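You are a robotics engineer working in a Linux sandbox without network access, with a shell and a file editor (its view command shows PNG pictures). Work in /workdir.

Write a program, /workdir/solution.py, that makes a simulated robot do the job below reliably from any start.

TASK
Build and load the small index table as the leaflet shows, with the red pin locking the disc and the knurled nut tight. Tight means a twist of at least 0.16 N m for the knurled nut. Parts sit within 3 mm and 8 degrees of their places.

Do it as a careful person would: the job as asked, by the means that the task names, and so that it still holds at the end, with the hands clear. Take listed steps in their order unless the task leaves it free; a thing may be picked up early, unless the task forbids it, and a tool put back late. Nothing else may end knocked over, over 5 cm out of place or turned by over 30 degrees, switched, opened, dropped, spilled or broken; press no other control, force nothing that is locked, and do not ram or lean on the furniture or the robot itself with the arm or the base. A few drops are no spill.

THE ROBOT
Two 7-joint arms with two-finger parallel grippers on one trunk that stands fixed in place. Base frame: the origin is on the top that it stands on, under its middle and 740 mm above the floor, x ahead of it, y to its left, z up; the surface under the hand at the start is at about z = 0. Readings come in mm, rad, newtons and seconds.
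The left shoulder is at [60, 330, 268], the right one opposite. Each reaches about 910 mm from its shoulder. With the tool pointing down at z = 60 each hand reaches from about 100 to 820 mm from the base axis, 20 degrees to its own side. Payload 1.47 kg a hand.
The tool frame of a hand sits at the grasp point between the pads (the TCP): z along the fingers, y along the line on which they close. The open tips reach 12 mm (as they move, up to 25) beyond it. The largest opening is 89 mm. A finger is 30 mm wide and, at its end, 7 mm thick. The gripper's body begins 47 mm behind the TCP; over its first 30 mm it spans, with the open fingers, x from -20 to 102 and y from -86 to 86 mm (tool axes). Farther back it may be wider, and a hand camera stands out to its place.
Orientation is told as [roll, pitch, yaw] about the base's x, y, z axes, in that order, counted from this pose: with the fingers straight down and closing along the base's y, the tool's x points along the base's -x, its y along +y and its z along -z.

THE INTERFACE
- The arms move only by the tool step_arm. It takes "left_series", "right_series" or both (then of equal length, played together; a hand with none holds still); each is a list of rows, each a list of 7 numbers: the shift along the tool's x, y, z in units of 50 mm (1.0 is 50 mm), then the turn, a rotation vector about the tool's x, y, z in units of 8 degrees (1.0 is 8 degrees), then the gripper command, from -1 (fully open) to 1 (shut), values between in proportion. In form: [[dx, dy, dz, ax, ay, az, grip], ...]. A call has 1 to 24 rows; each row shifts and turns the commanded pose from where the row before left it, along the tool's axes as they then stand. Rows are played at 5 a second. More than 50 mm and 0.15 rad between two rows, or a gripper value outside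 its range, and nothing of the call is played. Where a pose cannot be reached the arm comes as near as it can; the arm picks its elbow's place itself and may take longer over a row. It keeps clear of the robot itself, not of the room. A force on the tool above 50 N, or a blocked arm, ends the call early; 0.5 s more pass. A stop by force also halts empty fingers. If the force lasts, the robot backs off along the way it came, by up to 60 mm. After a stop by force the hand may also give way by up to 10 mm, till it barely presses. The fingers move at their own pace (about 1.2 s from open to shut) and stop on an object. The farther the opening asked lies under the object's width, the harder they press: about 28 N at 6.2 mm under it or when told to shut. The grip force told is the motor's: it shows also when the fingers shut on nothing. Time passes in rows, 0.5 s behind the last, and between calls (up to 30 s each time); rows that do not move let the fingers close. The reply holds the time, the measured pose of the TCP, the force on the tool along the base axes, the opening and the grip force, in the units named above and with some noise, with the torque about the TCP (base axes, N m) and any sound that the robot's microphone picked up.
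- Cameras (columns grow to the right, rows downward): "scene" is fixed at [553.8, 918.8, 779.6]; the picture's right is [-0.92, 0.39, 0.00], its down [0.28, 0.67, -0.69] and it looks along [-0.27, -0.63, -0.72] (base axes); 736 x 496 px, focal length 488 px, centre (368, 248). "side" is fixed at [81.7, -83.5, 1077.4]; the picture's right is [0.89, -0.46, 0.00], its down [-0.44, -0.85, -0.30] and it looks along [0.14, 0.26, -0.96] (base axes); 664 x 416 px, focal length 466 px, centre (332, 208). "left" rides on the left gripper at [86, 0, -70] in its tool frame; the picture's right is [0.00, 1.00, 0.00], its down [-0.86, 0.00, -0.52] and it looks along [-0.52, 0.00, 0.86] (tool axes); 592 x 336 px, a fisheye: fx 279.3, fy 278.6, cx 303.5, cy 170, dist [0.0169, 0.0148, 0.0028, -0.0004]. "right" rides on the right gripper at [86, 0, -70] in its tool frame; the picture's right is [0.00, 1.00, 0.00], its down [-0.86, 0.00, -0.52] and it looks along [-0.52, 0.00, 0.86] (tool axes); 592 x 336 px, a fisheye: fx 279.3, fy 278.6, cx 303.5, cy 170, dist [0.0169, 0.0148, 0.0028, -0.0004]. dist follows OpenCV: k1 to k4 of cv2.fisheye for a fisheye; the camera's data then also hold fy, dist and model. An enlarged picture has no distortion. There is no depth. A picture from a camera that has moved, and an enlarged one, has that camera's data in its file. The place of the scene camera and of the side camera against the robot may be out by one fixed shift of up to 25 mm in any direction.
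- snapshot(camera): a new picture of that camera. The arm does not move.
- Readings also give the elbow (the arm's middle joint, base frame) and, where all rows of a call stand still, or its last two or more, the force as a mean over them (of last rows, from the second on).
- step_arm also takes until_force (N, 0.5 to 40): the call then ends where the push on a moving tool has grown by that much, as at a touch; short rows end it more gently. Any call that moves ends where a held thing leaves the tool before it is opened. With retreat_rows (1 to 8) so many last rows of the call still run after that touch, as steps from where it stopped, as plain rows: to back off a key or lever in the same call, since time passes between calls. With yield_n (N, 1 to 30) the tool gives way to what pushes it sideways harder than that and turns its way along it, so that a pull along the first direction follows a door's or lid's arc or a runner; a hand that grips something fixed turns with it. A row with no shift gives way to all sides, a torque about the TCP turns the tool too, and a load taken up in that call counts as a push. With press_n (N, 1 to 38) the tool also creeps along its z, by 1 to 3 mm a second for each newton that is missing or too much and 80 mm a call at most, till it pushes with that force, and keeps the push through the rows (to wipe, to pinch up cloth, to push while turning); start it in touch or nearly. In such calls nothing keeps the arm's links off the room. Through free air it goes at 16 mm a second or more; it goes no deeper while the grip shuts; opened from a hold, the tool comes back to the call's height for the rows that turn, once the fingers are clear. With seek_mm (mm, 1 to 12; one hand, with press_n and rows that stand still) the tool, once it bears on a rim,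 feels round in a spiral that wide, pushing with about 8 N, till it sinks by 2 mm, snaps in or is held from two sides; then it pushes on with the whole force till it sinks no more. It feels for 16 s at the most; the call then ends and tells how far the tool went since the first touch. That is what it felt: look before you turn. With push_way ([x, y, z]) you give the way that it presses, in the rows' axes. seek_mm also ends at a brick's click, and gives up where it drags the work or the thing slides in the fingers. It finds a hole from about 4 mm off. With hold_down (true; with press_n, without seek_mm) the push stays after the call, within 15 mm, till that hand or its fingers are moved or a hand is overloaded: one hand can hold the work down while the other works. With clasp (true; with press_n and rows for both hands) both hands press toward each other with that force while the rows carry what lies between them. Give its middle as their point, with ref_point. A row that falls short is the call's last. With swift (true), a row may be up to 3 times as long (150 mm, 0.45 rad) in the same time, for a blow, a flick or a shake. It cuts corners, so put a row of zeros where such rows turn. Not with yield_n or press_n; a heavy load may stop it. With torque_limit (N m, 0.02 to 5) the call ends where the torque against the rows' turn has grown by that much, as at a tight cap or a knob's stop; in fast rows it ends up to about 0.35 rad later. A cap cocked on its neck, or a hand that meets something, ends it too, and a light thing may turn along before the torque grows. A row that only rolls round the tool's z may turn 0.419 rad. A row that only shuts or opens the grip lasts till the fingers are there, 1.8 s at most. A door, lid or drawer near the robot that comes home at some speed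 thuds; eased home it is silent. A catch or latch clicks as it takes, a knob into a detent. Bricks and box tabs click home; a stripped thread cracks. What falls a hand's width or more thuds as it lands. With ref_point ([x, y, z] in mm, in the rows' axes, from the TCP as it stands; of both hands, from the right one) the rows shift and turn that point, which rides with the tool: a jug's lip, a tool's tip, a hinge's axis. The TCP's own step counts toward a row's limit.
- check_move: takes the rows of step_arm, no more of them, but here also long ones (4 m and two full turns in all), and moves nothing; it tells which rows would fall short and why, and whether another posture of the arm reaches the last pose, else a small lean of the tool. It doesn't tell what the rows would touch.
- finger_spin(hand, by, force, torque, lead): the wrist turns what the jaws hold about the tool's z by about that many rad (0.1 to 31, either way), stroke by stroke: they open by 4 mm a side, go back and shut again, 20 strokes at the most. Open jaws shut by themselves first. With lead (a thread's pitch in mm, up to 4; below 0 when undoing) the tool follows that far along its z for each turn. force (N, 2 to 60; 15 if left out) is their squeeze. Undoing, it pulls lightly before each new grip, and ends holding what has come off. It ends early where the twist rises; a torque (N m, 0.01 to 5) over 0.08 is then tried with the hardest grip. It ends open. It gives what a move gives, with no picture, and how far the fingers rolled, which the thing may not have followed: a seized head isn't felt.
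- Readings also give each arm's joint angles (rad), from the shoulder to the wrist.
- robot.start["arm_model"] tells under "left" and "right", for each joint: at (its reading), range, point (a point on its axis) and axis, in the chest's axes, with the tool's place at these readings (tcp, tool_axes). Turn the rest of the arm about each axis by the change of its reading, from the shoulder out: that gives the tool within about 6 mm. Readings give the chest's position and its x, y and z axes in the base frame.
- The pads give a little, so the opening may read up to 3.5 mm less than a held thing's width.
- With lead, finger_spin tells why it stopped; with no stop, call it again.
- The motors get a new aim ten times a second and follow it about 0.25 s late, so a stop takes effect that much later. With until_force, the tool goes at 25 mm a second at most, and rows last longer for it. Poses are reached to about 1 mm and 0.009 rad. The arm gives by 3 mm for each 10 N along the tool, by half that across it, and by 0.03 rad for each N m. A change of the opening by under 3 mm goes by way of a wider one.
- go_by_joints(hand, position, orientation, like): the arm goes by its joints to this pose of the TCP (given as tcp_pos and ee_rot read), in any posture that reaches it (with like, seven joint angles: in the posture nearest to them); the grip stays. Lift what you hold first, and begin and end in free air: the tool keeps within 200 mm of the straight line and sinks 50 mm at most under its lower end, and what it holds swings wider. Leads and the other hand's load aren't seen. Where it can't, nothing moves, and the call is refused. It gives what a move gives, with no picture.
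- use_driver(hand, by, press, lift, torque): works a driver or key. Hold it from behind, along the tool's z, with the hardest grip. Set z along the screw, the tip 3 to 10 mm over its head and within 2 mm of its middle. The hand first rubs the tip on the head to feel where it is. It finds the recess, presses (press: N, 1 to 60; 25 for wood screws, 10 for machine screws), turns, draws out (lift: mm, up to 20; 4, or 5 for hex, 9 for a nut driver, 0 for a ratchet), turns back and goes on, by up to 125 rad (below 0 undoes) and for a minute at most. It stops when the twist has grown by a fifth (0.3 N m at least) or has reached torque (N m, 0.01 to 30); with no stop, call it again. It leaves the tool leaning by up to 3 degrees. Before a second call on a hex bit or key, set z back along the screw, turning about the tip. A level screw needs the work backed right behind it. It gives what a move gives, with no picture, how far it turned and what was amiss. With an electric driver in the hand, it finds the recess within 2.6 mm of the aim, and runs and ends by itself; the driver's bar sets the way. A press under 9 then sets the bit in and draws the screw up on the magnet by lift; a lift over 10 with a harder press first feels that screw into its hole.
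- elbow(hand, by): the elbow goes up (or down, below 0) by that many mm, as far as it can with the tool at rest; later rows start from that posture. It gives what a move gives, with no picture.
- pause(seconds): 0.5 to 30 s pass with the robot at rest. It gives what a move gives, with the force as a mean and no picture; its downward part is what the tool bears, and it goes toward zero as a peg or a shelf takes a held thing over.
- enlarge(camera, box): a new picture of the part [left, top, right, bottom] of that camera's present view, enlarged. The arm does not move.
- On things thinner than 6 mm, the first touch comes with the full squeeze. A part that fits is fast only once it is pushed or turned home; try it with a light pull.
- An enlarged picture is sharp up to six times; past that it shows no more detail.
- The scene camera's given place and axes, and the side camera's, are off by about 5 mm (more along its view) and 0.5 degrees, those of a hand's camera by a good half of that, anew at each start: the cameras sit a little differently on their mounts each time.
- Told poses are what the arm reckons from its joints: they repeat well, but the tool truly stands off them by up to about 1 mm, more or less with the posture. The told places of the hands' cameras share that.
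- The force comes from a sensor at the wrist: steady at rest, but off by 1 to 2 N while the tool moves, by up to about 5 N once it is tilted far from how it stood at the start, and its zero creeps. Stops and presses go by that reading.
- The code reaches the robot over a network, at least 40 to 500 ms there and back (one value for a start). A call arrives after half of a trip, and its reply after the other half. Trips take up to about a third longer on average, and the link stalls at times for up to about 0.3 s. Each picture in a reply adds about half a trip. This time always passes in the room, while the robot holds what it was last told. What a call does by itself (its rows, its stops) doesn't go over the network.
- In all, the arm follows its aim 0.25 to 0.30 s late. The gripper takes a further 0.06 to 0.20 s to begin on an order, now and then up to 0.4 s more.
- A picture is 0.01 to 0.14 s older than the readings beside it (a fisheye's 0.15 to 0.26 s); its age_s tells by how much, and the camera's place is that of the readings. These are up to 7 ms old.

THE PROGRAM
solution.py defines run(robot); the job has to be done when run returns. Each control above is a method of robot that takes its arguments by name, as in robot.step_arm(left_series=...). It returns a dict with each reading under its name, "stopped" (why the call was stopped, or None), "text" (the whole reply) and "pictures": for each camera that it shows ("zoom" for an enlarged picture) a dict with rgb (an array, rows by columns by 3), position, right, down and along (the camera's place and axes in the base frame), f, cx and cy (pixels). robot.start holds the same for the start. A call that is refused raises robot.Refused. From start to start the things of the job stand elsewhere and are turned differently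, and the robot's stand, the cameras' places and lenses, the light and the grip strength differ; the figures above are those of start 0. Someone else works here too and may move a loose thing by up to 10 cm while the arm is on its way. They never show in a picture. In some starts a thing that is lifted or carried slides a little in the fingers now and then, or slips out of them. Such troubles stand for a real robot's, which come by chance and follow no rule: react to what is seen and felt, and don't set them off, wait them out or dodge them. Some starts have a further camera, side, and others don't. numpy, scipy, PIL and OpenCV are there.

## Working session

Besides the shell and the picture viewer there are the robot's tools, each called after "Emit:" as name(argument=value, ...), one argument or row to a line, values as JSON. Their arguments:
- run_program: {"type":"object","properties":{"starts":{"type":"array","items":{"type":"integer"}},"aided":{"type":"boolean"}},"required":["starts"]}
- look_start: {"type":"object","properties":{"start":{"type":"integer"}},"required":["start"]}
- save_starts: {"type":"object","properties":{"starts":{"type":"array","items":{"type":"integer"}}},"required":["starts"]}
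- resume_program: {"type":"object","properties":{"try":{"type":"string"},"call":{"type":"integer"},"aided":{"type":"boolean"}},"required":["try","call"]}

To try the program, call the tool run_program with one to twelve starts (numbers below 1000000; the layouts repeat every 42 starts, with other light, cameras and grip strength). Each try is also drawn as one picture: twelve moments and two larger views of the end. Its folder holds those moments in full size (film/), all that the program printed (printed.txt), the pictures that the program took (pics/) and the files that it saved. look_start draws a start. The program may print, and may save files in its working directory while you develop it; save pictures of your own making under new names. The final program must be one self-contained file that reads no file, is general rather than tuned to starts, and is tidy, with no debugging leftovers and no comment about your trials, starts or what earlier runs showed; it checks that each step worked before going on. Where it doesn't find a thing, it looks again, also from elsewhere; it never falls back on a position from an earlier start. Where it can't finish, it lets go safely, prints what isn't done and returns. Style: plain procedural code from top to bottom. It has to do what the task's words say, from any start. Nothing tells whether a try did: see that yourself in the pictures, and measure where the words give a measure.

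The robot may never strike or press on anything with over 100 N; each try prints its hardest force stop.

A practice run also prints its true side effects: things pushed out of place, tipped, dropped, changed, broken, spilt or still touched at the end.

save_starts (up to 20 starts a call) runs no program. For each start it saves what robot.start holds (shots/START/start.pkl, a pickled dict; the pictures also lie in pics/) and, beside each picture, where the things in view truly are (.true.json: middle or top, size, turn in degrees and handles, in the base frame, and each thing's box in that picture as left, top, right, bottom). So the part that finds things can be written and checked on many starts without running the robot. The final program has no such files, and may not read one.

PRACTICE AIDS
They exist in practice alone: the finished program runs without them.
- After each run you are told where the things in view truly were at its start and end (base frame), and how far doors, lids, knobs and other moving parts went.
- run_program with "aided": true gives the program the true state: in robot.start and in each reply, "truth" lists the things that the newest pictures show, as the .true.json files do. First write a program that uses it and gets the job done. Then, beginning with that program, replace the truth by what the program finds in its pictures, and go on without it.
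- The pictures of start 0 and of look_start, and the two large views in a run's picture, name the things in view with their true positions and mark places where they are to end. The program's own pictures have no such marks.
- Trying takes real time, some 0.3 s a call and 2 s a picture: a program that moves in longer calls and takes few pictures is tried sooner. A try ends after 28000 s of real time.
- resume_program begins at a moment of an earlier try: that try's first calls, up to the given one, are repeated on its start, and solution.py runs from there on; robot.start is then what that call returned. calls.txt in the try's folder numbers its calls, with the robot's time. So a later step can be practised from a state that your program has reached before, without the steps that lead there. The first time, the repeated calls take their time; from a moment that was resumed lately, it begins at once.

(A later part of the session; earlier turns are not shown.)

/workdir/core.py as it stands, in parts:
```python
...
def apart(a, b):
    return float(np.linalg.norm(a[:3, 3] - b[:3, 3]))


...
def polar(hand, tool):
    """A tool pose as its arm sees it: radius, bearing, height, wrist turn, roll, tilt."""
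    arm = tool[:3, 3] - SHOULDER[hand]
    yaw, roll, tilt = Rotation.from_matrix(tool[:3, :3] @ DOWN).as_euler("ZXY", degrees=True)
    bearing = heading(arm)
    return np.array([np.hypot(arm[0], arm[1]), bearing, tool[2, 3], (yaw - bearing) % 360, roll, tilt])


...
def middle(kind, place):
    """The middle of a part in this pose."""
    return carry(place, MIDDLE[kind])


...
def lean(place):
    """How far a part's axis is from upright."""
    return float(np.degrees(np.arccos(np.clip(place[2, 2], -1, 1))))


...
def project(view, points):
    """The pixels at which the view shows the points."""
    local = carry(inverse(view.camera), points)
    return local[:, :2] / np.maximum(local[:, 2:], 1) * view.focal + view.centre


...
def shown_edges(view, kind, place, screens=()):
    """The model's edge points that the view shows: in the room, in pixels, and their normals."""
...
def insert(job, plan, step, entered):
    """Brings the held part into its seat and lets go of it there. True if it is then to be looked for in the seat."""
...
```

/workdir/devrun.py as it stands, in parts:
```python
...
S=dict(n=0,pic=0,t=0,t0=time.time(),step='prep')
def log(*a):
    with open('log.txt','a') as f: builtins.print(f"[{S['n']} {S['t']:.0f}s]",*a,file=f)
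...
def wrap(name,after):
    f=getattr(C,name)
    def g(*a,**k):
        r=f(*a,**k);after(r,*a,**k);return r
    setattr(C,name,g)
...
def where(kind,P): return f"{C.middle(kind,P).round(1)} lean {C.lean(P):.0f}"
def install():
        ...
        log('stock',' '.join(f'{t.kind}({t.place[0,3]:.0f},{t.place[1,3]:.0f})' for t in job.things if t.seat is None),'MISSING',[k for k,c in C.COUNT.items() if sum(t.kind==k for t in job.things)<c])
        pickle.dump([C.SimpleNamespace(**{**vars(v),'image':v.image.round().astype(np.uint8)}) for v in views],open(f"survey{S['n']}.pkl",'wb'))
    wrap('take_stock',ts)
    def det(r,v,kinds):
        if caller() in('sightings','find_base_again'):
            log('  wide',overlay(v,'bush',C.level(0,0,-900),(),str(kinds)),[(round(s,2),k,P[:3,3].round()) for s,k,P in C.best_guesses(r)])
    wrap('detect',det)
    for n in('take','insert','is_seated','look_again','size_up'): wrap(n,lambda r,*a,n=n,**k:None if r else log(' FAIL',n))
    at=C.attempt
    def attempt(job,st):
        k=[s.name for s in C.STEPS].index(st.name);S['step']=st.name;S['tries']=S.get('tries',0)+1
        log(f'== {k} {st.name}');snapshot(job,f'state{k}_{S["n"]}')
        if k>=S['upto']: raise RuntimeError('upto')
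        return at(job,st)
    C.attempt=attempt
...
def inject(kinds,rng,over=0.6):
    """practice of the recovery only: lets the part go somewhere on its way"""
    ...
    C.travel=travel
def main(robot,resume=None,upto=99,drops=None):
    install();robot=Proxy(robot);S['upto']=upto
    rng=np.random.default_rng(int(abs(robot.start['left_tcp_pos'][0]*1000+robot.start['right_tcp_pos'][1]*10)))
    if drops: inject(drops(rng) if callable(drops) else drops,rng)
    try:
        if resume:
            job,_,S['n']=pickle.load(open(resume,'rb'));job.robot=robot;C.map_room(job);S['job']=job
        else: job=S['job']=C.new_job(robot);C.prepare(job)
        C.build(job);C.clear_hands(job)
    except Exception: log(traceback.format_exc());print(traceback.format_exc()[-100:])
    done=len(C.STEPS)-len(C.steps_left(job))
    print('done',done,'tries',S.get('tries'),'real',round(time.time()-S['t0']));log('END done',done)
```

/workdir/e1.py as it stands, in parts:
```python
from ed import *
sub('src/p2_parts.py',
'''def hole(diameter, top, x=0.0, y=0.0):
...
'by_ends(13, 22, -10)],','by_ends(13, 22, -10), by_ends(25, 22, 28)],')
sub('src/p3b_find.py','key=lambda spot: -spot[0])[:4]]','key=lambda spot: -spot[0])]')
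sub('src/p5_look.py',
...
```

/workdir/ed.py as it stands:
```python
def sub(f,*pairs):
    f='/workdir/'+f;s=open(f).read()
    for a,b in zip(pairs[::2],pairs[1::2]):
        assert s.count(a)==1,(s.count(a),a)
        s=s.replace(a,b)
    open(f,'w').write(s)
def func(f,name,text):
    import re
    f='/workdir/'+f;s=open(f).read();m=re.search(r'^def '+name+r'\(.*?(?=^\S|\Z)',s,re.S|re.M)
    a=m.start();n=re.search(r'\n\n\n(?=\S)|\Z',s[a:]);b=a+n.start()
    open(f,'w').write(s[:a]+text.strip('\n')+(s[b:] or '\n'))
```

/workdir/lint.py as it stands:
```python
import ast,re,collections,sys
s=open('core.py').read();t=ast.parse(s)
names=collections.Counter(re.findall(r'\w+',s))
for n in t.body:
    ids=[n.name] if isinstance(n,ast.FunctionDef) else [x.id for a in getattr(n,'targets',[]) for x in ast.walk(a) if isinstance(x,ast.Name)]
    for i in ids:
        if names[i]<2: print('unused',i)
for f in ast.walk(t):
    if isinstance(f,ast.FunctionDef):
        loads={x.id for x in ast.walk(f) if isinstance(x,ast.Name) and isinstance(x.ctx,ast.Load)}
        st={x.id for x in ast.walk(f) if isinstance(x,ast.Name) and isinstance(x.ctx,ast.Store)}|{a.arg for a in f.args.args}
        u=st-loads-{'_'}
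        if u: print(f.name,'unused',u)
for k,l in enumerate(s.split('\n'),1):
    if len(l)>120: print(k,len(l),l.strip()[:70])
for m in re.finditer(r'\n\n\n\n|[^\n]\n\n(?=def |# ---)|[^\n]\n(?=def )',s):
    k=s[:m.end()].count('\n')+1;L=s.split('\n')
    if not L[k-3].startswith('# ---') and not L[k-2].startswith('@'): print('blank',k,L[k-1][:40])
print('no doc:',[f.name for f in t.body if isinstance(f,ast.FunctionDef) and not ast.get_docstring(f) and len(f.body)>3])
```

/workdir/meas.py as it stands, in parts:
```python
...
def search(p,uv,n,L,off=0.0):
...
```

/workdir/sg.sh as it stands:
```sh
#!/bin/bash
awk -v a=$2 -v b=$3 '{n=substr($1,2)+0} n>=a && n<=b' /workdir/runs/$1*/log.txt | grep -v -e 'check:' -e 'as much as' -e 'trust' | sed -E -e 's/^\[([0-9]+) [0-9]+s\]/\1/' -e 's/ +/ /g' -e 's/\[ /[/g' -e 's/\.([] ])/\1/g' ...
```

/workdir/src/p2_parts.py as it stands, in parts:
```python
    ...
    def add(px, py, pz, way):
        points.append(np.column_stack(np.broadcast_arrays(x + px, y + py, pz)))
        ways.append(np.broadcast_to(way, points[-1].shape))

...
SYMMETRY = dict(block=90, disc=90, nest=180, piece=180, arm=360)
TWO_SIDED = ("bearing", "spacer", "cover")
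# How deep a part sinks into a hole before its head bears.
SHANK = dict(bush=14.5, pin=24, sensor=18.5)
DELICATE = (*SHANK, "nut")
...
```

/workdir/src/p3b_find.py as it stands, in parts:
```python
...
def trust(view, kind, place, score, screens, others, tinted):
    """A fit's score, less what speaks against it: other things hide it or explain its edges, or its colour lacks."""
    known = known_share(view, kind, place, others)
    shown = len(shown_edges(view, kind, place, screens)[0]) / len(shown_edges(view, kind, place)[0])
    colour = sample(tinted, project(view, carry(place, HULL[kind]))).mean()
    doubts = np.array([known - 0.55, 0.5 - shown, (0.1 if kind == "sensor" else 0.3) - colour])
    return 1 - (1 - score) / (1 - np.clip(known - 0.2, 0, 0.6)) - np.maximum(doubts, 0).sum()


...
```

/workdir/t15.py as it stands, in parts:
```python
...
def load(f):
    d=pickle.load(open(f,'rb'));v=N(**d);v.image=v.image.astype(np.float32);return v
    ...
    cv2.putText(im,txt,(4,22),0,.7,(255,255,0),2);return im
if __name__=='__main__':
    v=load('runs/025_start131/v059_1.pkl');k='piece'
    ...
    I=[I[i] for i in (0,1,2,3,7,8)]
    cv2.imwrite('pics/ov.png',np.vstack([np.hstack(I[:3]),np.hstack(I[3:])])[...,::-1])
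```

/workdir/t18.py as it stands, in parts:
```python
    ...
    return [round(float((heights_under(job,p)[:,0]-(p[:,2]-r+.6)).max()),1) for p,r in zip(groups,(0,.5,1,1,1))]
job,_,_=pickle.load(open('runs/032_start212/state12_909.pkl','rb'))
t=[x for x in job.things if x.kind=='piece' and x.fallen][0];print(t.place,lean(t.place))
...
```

Emit:
resume_program(
  try="032_start216",
  call=516,
)

```text
start 216: the program ran to its end; ended at 1212 s after 117 calls; force stops 0; side effects: none; picture: runs/033_start216/film.png
truly, at the start (base frame, mm): index table base middle [305.0, 105.0, 66.0], turned -90.0 degrees; thrust bearing middle [186.0, 310.0, 7.0], turned -13.0 degrees; spindle spacer middle [421.0, 106.0, 8.0], turned -69.0 degrees; lock block middle [471.0, 198.0, 10.0], turned 20.0 degrees; lock bush middle [304.0, 460.0, 11.0], turned -94.0 degrees; index disc middle [379.0, 334.0, 11.0], turned -83.0 degrees; hub cover middle [317.0, 548.0, 5.0], turned 7.0 degrees; nest block middle [128.0, 79.0, 7.0], turned -84.0 degrees; test piece middle [357.0, -217.0, 11.0], turned 161.0 degrees; nest block middle [359.0, -285.0, 7.0], turned 120.0 degrees; test piece middle [300.0, -221.0, 11.0], turned 35.0 degrees; nest block middle [170.0, -176.0, 7.0], turned 110.0 degrees; test piece middle [254.0, -78.0, 11.0], turned 123.0 degrees; nest block middle [136.0, 3.0, 7.0], turned -151.0 degrees; test piece middle [346.0, -55.0, 11.0], turned 19.0 degrees; sensor arm middle [640.0, -207.0, 13.0], turned -170.0 degrees
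truly, at the end (base frame, mm): index table base middle [305.0, 105.0, 66.0], turned -90.0 degrees; thrust bearing middle [305.0, 125.0, 22.0], turned -150.0 degrees; spindle spacer middle [305.0, 125.0, 37.0], turned 157.0 degrees; lock block middle [255.0, 76.0, 25.0], turned 0.0 degrees; lock bush middle [255.0, 75.0, 32.0], turned 157.0 degrees; index disc middle [305.0, 125.0, 56.0], turned -180.0 degrees; hub cover middle [317.0, 548.0, 5.0], turned 7.0 degrees; nest block middle [128.0, 79.0, 7.0], turned -84.0 degrees; test piece middle [357.0, -217.0, 11.0], turned 161.0 degrees; nest block middle [359.0, -285.0, 7.0], turned 120.0 degrees; test piece middle [300.0, -221.0, 11.0], turned 35.0 degrees; nest block middle [170.0, -176.0, 7.0], turned 110.0 degrees; test piece middle [254.0, -78.0, 11.0], turned 123.0 degrees; nest block middle [136.0, 3.0, 7.0], turned -151.0 degrees; test piece middle [346.0, -55.0, 11.0], turned 19.0 degrees; sensor arm middle [640.0, -207.0, 13.0], turned -170.0 degrees
to']: raise RuntimeError('upto')
                     ^^^^^^^^^^^^^^^^^^^^^^^^^^
RuntimeError: upto

done 6 tries 4 real 1085
```

```bash
cd /workdir && W=150 ./sg.sh 033_start216 516 900 | grep -v -e sightings -e wide | head -40; echo "032_start226/state12_732.pkl 16" > resume.txt
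```

```text
516 == 5 red pin
562 pose_in_views v020 pin 0.92 [523.8 143 12.3] lean 91
568 plan pin [524 143 11] right relay=True w=50.2 pick [654 46 312 -12] c=20.5 drop [475 35 85 0] c=0.0 price=34.1 held=[-9 18.6] to [445 -50 11] lean
573 take v021 pin 0.99 [1.53 -1.79 0.22] [0 0 -2.48]
575 sink to 0 left 0.8 xy [-1.05 0.22] F [0.1 0 0.1]
577 grip [-0.64 -1.28 0.79] [0 -0 -2.99] w 51.6
581 sink to 12 left 12.3 xy [0.56 0.27] F [0.6 -0.4 0 ]
582 sink to -4 left -0.7 xy [1.06 0.67] F [0.4 -0.3 0.2]
584 == 5 red pin
589 plan pin [446 -49 11] left relay=False w=22 pick [534 -48 78 -32] c=0.0 drop [318 -49 94 58] c=3.4 price=7.7 held=[-35.3 46 ]
593 take v022 pin 0.73 [-1.51 -0.06 -0.03] [0 -0 -0.03]
593 FAIL take
593 == 5 red pin
606 pose_in_views v025 pin 0.96 [443 -48.4 11.6] lean 90
611 plan pin [443 -48 11] left relay=False w=22 pick [537 -48 90 -32] c=0.0 drop [318 -49 94 58] c=3.4 price=7.7 held=[-35.3 46 ]
615 take v026 pin 0.97 [-0.78 1.38 0.52] [-0 0 0.03]
617 sink to 0 left -0.5 xy [1.97 0.17] F [0.2 -1.2 0 ]
619 grip [-0.27 -0.07 -1.53] [-0 0 -0.23] w 21.6
623 held v027 1.00 [0.02 -0.02 -0.01] [0 0 0] w 21.6
624 measure_seat v028 disc 0.99 [1.33 1.48 -0.01] [-0 -0 0.12]
626 sink to 31 left 30.8 xy [0.06 -0.47] F [0.5 -0.8 -0.4]
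628 sink to -2 left -1.0 xy [0.16 -0.87] F [-0.1 -0.1 1 ]
633 is_seated v029 pin 1.00 [-0.13 -0.67 -0.5 ] [0.31 -0.01 -0 ]
633 PRINT Fitted: red pin
633 == 6 hub cover
633 Traceback (most recent call last):
633 END done 6
```

Emit:
resume_program(
  try="032_start226",
  call=732,
)

```text
start 226: the program ran to its end; ended at 3019 s after 702 calls; force stops 0; side effects: none; picture: runs/034_start226/film.png
truly, at the start (base frame, mm): index table base middle [284.0, 21.0, 66.0], turned -85.0 degrees; thrust bearing middle [74.0, 136.0, 7.0], turned 39.0 degrees; spindle spacer middle [102.0, -9.0, 8.0], turned -175.0 degrees; lock block middle [221.0, 195.0, 10.0], turned 122.0 degrees; lock bush middle [359.0, 183.0, 11.0], turned -63.0 degrees; index disc middle [411.0, 445.0, 11.0], turned 89.0 degrees; hub cover middle [294.0, 307.0, 5.0], turned -166.0 degrees; nest block middle [313.0, -312.0, 7.0], turned 24.0 degrees; test piece middle [197.0, -283.0, 11.0], turned 74.0 degrees; nest block middle [106.0, -98.0, 7.0], turned 96.0 degrees; test piece middle [412.0, -139.0, 11.0], turned 130.0 degrees; nest block middle [130.0, -239.0, 7.0], turned -20.0 degrees; test piece middle [411.0, 122.0, 11.0], turned -150.0 degrees; nest block middle [163.0, -162.0, 7.0], turned 9.0 degrees; test piece middle [521.0, -255.0, 11.0], turned 22.0 degrees; sensor arm middle [452.0, -50.0, 13.0], turned -94.0 degrees
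truly, at the end (base frame, mm): index table base middle [283.0, 21.0, 66.0], turned -85.0 degrees; thrust bearing middle [282.0, 41.0, 22.0], turned 45.0 degrees; spindle spacer middle [281.0, 41.0, 37.0], turned -143.0 degrees; lock block middle [237.0, -13.0, 25.0], turned 5.0 degrees; lock bush middle [237.0, -13.0, 32.0], turned -151.0 degrees; index disc middle [281.0, 41.0, 56.0], turned -84.0 degrees; hub cover middle [282.0, 41.0, 72.0], turned -67.0 degrees; nest block middle [225.0, 35.0, 59.0], turned 96.0 degrees; test piece middle [275.0, 97.0, 71.0], turned 6.0 degrees; nest block middle [337.0, 47.0, 60.0], turned -84.0 degrees; test piece middle [225.0, 35.0, 71.0], turned -85.0 degrees; nest block middle [275.0, 97.0, 60.0], turned -174.0 degrees; test piece middle [287.0, -14.0, 71.0], turned -174.0 degrees; nest block middle [287.0, -14.0, 59.0], turned -174.0 degrees; test piece middle [337.0, 48.0, 71.0], turned -85.0 degrees; sensor arm middle [452.0, -50.0, 13.0], turned -94.0 degrees
to']: raise RuntimeError('upto')
                     ^^^^^^^^^^^^^^^^^^^^^^^^^^
RuntimeError: upto

done 16 tries 7 real 4090
```

```bash
cd /workdir; W=110 ./sg.sh 034_start226 0 9000 | grep -e 'plan' -e 'pose_in' -e 'PRINT' -e 'FAIL look' -e 'FAIL take' -e '==' | cut -c1-90 | head -70
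```

```text
732 == 12 test piece 1
753 pose_in_views v009 piece 0.63 [342.7 49.8 65.1] lean 110
766 pose_in_views v012 piece 0.97 [285.1 -15.2 56.4] lean 177
779 pose_in_views v015 piece 0.50 [335 36.1 71.6] lean 15
792 pose_in_views v018 piece 0.66 [304.2 -11.3 72 ] lean 159
805 pose_in_views v021 piece 0.44 [327.7 25.6 82.2] lean 154
827 pose_in_views v030 piece 0.96 [375.4 -237.2 11.5] lean 117
829 plan piece [375 -237 12] lean 117 right relay=True w=19.4 pick [335 17 187 0] c=0.0 dr
843 == 12 test piece 1
858 pose_in_views v035 piece 0.49 [314.3 282.1 17.9] lean 77
878 pose_in_views v044 piece 0.83 [306.5 291.1 10.3] lean 115
897 pose_in_views v053 piece 0.77 [306.6 291.2 10.6] lean 114
938 pose_in_views v080 piece 0.86 [289.8 -65.3 19.5] lean 136
955 pose_in_views v089 piece 0.68 [234.7 16.9 70.5] lean 159
997 pose_in_views v114 piece 0.81 [223.9 34.3 67.2] lean 20
1006 pose_in_views v117 piece 0.73 [289.9 -76.8 21.7] lean 161
1019 pose_in_views v120 piece 0.63 [311.2 45 55.7] lean 71
1036 pose_in_views v128 piece 1.00 [275.4 97.8 55.7] lean 177
1081 pose_in_views v155 piece 1.00 [276.2 96.8 54.4] lean 172
1094 FAIL look_again
1096 plan piece [410 123 11] left relay=False w=12 pick [407 -31 149 0] c=0.0 drop [413 -5
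1130 pose_in_views v171 piece 0.94 [284.5 -15.1 72.3] lean 2
1130 PRINT Fitted: test piece 1
1130 == 13 test piece 2
1135 plan piece [520 -254 11] right relay=False w=12 pick [466 9 283 0] c=0.0 drop [468 53
1155 PRINT Fitted: test piece 2
1155 == 14 test piece 3
1158 plan piece [195 -282 11] right relay=False w=16 pick [149 23 232 -22] c=1.6 drop [484
1191 pose_in_views v180 piece 0.99 [274.5 98.2 71.8] lean 1
1191 PRINT Fitted: test piece 3
1191 == 15 test piece 4
1212 pose_in_views v189 piece 0.98 [225.4 34.1 58.3] lean 169
1221 pose_in_views v192 piece 0.85 [291 -68.2 16 ] lean 160
1230 pose_in_views v195 piece 0.79 [298.1 -12.4 72.7] lean 154
1243 pose_in_views v198 piece 0.53 [342.5 36.3 64.8] lean 23
1264 pose_in_views v207 piece 0.97 [225 34 57.9] lean 171
1273 pose_in_views v210 piece 0.90 [291 -68 16] lean 159
1298 pose_in_views v219 piece 0.99 [285.1 -14.8 72.1] lean 1
1311 pose_in_views v222 piece 0.54 [343.9 34.5 69.4] lean 127
1320 pose_in_views v225 piece 0.69 [286.9 101.6 71.9] lean 156
1351 pose_in_views v244 piece 0.62 [288.9 -57.7 20.4] lean 159
1386 pose_in_views v264 piece 0.83 [306.5 291.2 10.7] lean 115
1388 plan piece [307 291 11] lean 115 left relay=True w=19.4 pick [236 -5 126 58] c=11.2 d
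1403 == 15 test piece 4
1413 pose_in_views v269 piece 0.93 [459.3 326.8 12.1] lean 2
1415 plan piece [459 327 11] left relay=False w=16 pick [399 -0 60 0] c=0.0 drop [338 -60 
1434 PRINT Fitted: test piece 4
1434 == 16 sensor arm
```

```bash
cd /workdir && cat > t20.py <<'EOF'
from t15 import *
def big(v,P,txt,kind='piece',g=1.8):
    c=C.project(v,C.middle(kind,P)[None])[0].astype(int);r=int(22*v.focal/C.apart(v.camera,P))
    im=np.clip(v.image*g,0,255).astype(np.uint8)[max(0,c[1]-r):c[1]+r,max(0,c[0]-r):c[0]+r];s=400/(2*r);im=cv2.resize(im,(400,400),interpolation=cv2.INTER_CUBIC)
    for p in C.shown_edges(v,kind,P,v.screens)[1]: cv2.circle(im,tuple(int(round(x*16)) for x in (p-c+r+.5)*s-.5),20,(255,0,255),-1,cv2.LINE_AA,4)
    cv2.putText(im,txt,(4,22),0,.7,(255,255,0),2);return im
if __name__=='__main__':
  I=[]
  for r,ns in (('034_start226',(42,43,44)),('032_start212',(238,239,240))):
    for n in ns:
        v=load(f'runs/{r}/v{n:03d}_1.pkl');p,s=C.fit(v,'piece',v.place,[1,1,.3,.3,.3,1],v.screens,(1.5,1,.7,.5));I.append(big(v,v.place,f'{s:.2f}'))
  cv2.imwrite('pics/ov.png',np.vstack([np.hstack(I[:3]),np.hstack(I[3:])])[...,::-1])
EOF
python3 t20.py
```

```text
(no output)
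```

View /workdir/pics/ov.png

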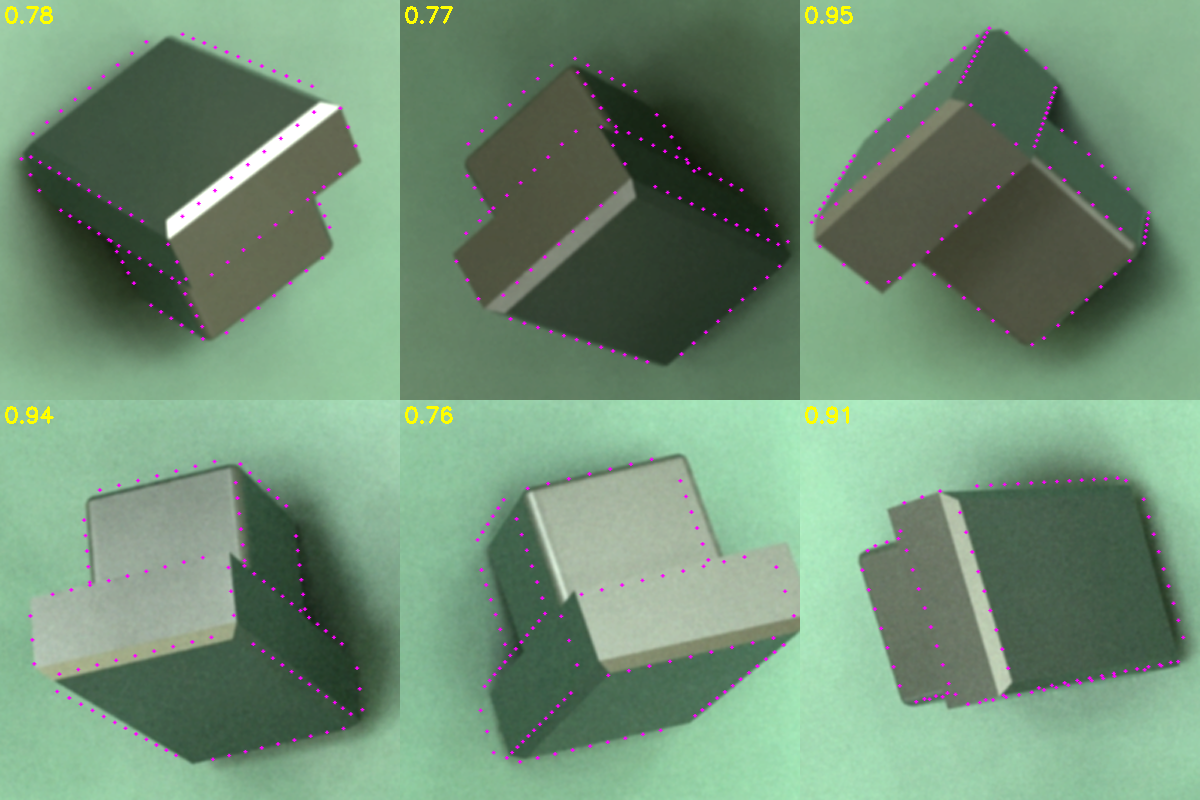

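```bash
cd /workdir && cat > t21.py <<'EOF'
from t15 import *
import glob,re,collections
box=C.box
M=dict(old=C.SHAPES['piece'],
 a=[box(25.3,19.3,1.5,8),box(22.3,16.3,0,1.5,edges='b'),box(11.7,15.7,8,22)],
 b=[box(25.3,19.3,1.5,8),box(22.3,16.3,0,1.5,edges='b'),box(11.7,15.7,8,22,edges='tv')],
 c=[box(25.3,19.3,1.5,8,edges='tv'),box(22.3,16.3,0,1.5,edges='b'),box(11.7,15.7,8,22)],
 d=[box(25.0,19.0,1.5,8),box(22,16,0,1.5,edges='b'),box(11.7,15.7,8,22)])
R=collections.defaultdict(list)
for f in sorted(glob.glob('runs/03[124]*/log.txt'))[::1]:
  for l in open(f):
    m=re.search(r'(pose_in_views|take|is_seated) (v\d+) piece ([\d.]+)',l) or re.search(r'(held) (v\d+) ([\d.]+)',l)
    if not m or float(m[3])<0.7: continue
    try: v=load(f'{f[:-8]}/{m[2]}_1.pkl')
    except Exception: continue
    if v.kind!='piece': continue
    key=m[1][:4]+('_side' if 60<C.lean(v.place)<125 else '_inv' if C.lean(v.place)>125 else '')+('_hi' if C.middle('piece',v.place)[2]>14 and m[1][0]=='p' else '')
    if len(R[key])>=60: continue
    row=[]
    for k,s in M.items():
        C.SHAPES['piece']=s;row.append(C.fit(v,'piece',v.place,[1,1,.3,.3,.3,1],v.screens,(1.5,1,.7,.5))[1])
    R[key].append(row)
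for k,r in sorted(R.items()): r=np.array(r);print(k,len(r),r.mean(0).round(3).tolist(),np.percentile(r,10,axis=0).round(2).tolist())
EOF
OMP_NUM_THREADS=1 python3 t21.py
```

```text
held 60 [0.908, 0.899, 0.912, 0.865, 0.885] [0.68, 0.62, 0.67, 0.67, 0.63]
held_inv 1 [0.928, 0.886, 0.886, 0.816, 0.814] [0.93, 0.89, 0.89, 0.82, 0.81]
held_side 24 [0.968, 0.888, 0.888, 0.812, 0.857] [0.9, 0.82, 0.82, 0.67, 0.78]
is_s 60 [0.977, 0.977, 0.982, 0.977, 0.977] [0.93, 0.94, 0.96, 0.94, 0.92]
pose 6 [0.986, 0.982, 0.987, 0.985, 0.988] [0.97, 0.97, 0.97, 0.96, 0.97]
pose_hi 27 [0.929, 0.933, 0.932, 0.932, 0.925] [0.71, 0.72, 0.75, 0.72, 0.73]
pose_inv 4 [0.671, 0.615, 0.615, 0.614, 0.473] [0.6, 0.55, 0.55, 0.56, 0.18]
pose_inv_hi 32 [0.892, 0.761, 0.761, 0.678, 0.751] [0.74, 0.64, 0.64, 0.59, 0.62]
pose_side 31 [0.809, 0.78, 0.777, 0.756, 0.739] [0.7, 0.68, 0.68, 0.63, 0.65]
pose_side_hi 4 [0.713, 0.682, 0.651, 0.716, 0.683] [0.61, 0.59, 0.56, 0.64, 0.6]
take 60 [0.99, 0.985, 0.986, 0.987, 0.983] [0.98, 0.97, 0.97, 0.97, 0.96]
take_inv 15 [0.927, 0.832, 0.832, 0.802, 0.818] [0.78, 0.7, 0.7, 0.67, 0.69]
take_side 24 [0.9, 0.787, 0.787, 0.802, 0.752] [0.85, 0.7, 0.7, 0.71, 0.64]
```

```bash
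cd /workdir && awk '{n=substr($1,2)+0} n>=843 && n<=900' runs/034_start226/log.txt | grep -v check | cut -c1-140 | head -40
```

```text
[843 1840s] == 12 test piece 1
[845 1851s]   MOVE SHORT right [380. -75. 330. 180.   0.   0.] [381. -72. 326. 177.  -0.  -1.] [-1.96 -0.4   0.58  2.08  0.21  1.42 -0.15] N
[858 1874s]   pose_in_views v035 piece 0.49 [314.3 282.1  17.9] lean 77
[858 1874s]    trust 0.40 > 0.18
[858 1874s]    trust 0.61 > 0.43
[858 1874s]    trust 0.55 > 0.38
[858 1874s]  FAIL size_up
[862 1881s]   wide v036 ['[305.7 291.4  10. ] lean 112', '[309.6 284.   13.1] lean 91', '[332.  136.1  27.1] lean 158', '[336.1 124.8  27.6]
[863 1881s]   sightings v037 piece 0.89 [305.8 291.3   8.8] lean 112
[864 1881s]   sightings v038 piece 0.74 [309.9 284.4  11.9] lean 91
[865 1881s]   sightings v039 piece 0.70 [332.  136.1  27.1] lean 158
[866 1881s]   sightings v040 piece 0.65 [337.3 129.3  26. ] lean 110
[867 1881s]   sightings v041 piece 0.59 [348.3 129.8  28.1] lean 87
[878 1905s]   pose_in_views v044 piece 0.83 [306.5 291.1  10.3] lean 115
[878 1905s]    trust 0.96 > 0.70
[878 1905s]    trust 0.77 > 0.77
[878 1905s]    trust 0.77 > 0.77
[878 1905s]  FAIL size_up
[882 1914s]   wide v045 ['[306.4 291.6   9. ] lean 112', '[332.1 136.9  29.2] lean 158', '[337.2 125.7  27. ] lean 92', '[303.4 300.9  14.9]
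[883 1914s]   sightings v046 piece 0.89 [306.5 291.4   8. ] lean 113
[884 1914s]   sightings v047 piece 0.72 [332.1 137.   29.8] lean 158
[885 1914s]   sightings v048 piece 0.71 [336.6 124.1  26.8] lean 134
[886 1914s]   sightings v049 piece 0.67 [304.3 296.8  17.3] lean 88
[887 1914s]   sightings v050 piece 0.62 [310.8 283.2   5.1] lean 6
[897 1934s]   pose_in_views v053 piece 0.77 [306.6 291.2  10.6] lean 114
[897 1934s]    trust 0.95 > 0.70
[897 1934s]    trust 0.79 > 0.77
[897 1934s]    trust 0.79 > 0.79
[897 1934s]  FAIL size_up
[900 1939s]   wide v054 ['[332.5 131.4  28.1] lean 157', '[306.1 290.8  11.5] lean 112', '[336.5 123.5  26.2] lean 105', '[338.4 140.4  30.6
```

```bash
cd /workdir && cat sol_drops.py; python3 - <<'EOF'
from ed import *
sub('src/p3b_find.py','''(0.1 if kind == "sensor" else 0.3) - colour''','''(0.1 if kind in SHINY else 0.3) - colour''')
sub('src/p2_parts.py','''TWO_SIDED = ("bearing", "spacer", "cover")''','''TWO_SIDED = ("bearing", "spacer", "cover")
# Parts whose bare metal mirrors the bench, so that little of their own colour shows.
SHINY = ("piece", "sensor")''')
sub('devrun.py','def main(robot,resume=None,upto=99,drops=None):','''def force_drag(rng,p):
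    cp=C.choose_plan;done=set()
    def choose_plan(job,t,step):
        if t.fallen and t.measured and id(t) not in done and C.middle(t.kind,t.place)[2]<45:
            done.add(id(t))
            if rng.random()<p and len([x for x in job.things if x.kind==t.kind and x.seat is None])==1: log(' FORCED noplan',t.kind,where(t.kind,t.place));return None
        return cp(job,t,step)
    C.choose_plan=choose_plan
def main(robot,resume=None,upto=99,drops=None,over=0.6,drag=0):''',
'''    if drops: inject(drops(rng) if callable(drops) else drops,rng)''','''    if drops: inject(drops(rng) if callable(drops) else drops,rng,over)
    if drag: force_drag(rng,drag)''',
'''    at=C.attempt''','''    wrap('dragging_plan',lambda r,job,t:log(' dragplan',r and (r.hand,C.polar(r.hand,r.tool).round(),r.way)))
    wrap('drag_clear',lambda r,job,t:log(' dragged',r))
    at=C.attempt''')
EOF
python3 build.py; python3 lint.py
cat > sol_drops2.py <<'EOF'
import sys
sys.path.insert(0,'/workdir')
import devrun
def run(robot):
    devrun.main(robot,drops=lambda r:list(r.choice(['pin','sensor','pin','sensor','piece','nest','arm','nut','bush','cover','spacer','bearing'],2,replace=False))+['piece'],over=0.1,drag=0.7)
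EOF
cp sol_drops2.py solution.py
```

```text
import sys,os
sys.path.insert(0,'/workdir')
import devrun
def run(robot):
    s=int(os.getcwd().split('start')[-1])
    devrun.main(robot,drops=[['block','bearing','bush','spacer','disc','pin','arm','sensor'],['spacer','pin','cover','nut','nest','piece','sensor'],['bush','nut','nest','piece','arm','sensor']][s%3])
unused run
map_strangers unused {'total'}
blank 19 # --------------------------------------
no doc: []
```

```bash
cd /workdir && python3 - <<'EOF'
from ed import *
sub('devrun.py',"if k>=S['upto']: raise RuntimeError('upto')","if k>=S['upto'] or time.time()-S['t0']>4200: raise RuntimeError('upto')","print(traceback.format_exc()[-100:])","print(traceback.format_exc()[-40:])")
EOF
python3 -c "import devrun"
```

```text
(no output)
```

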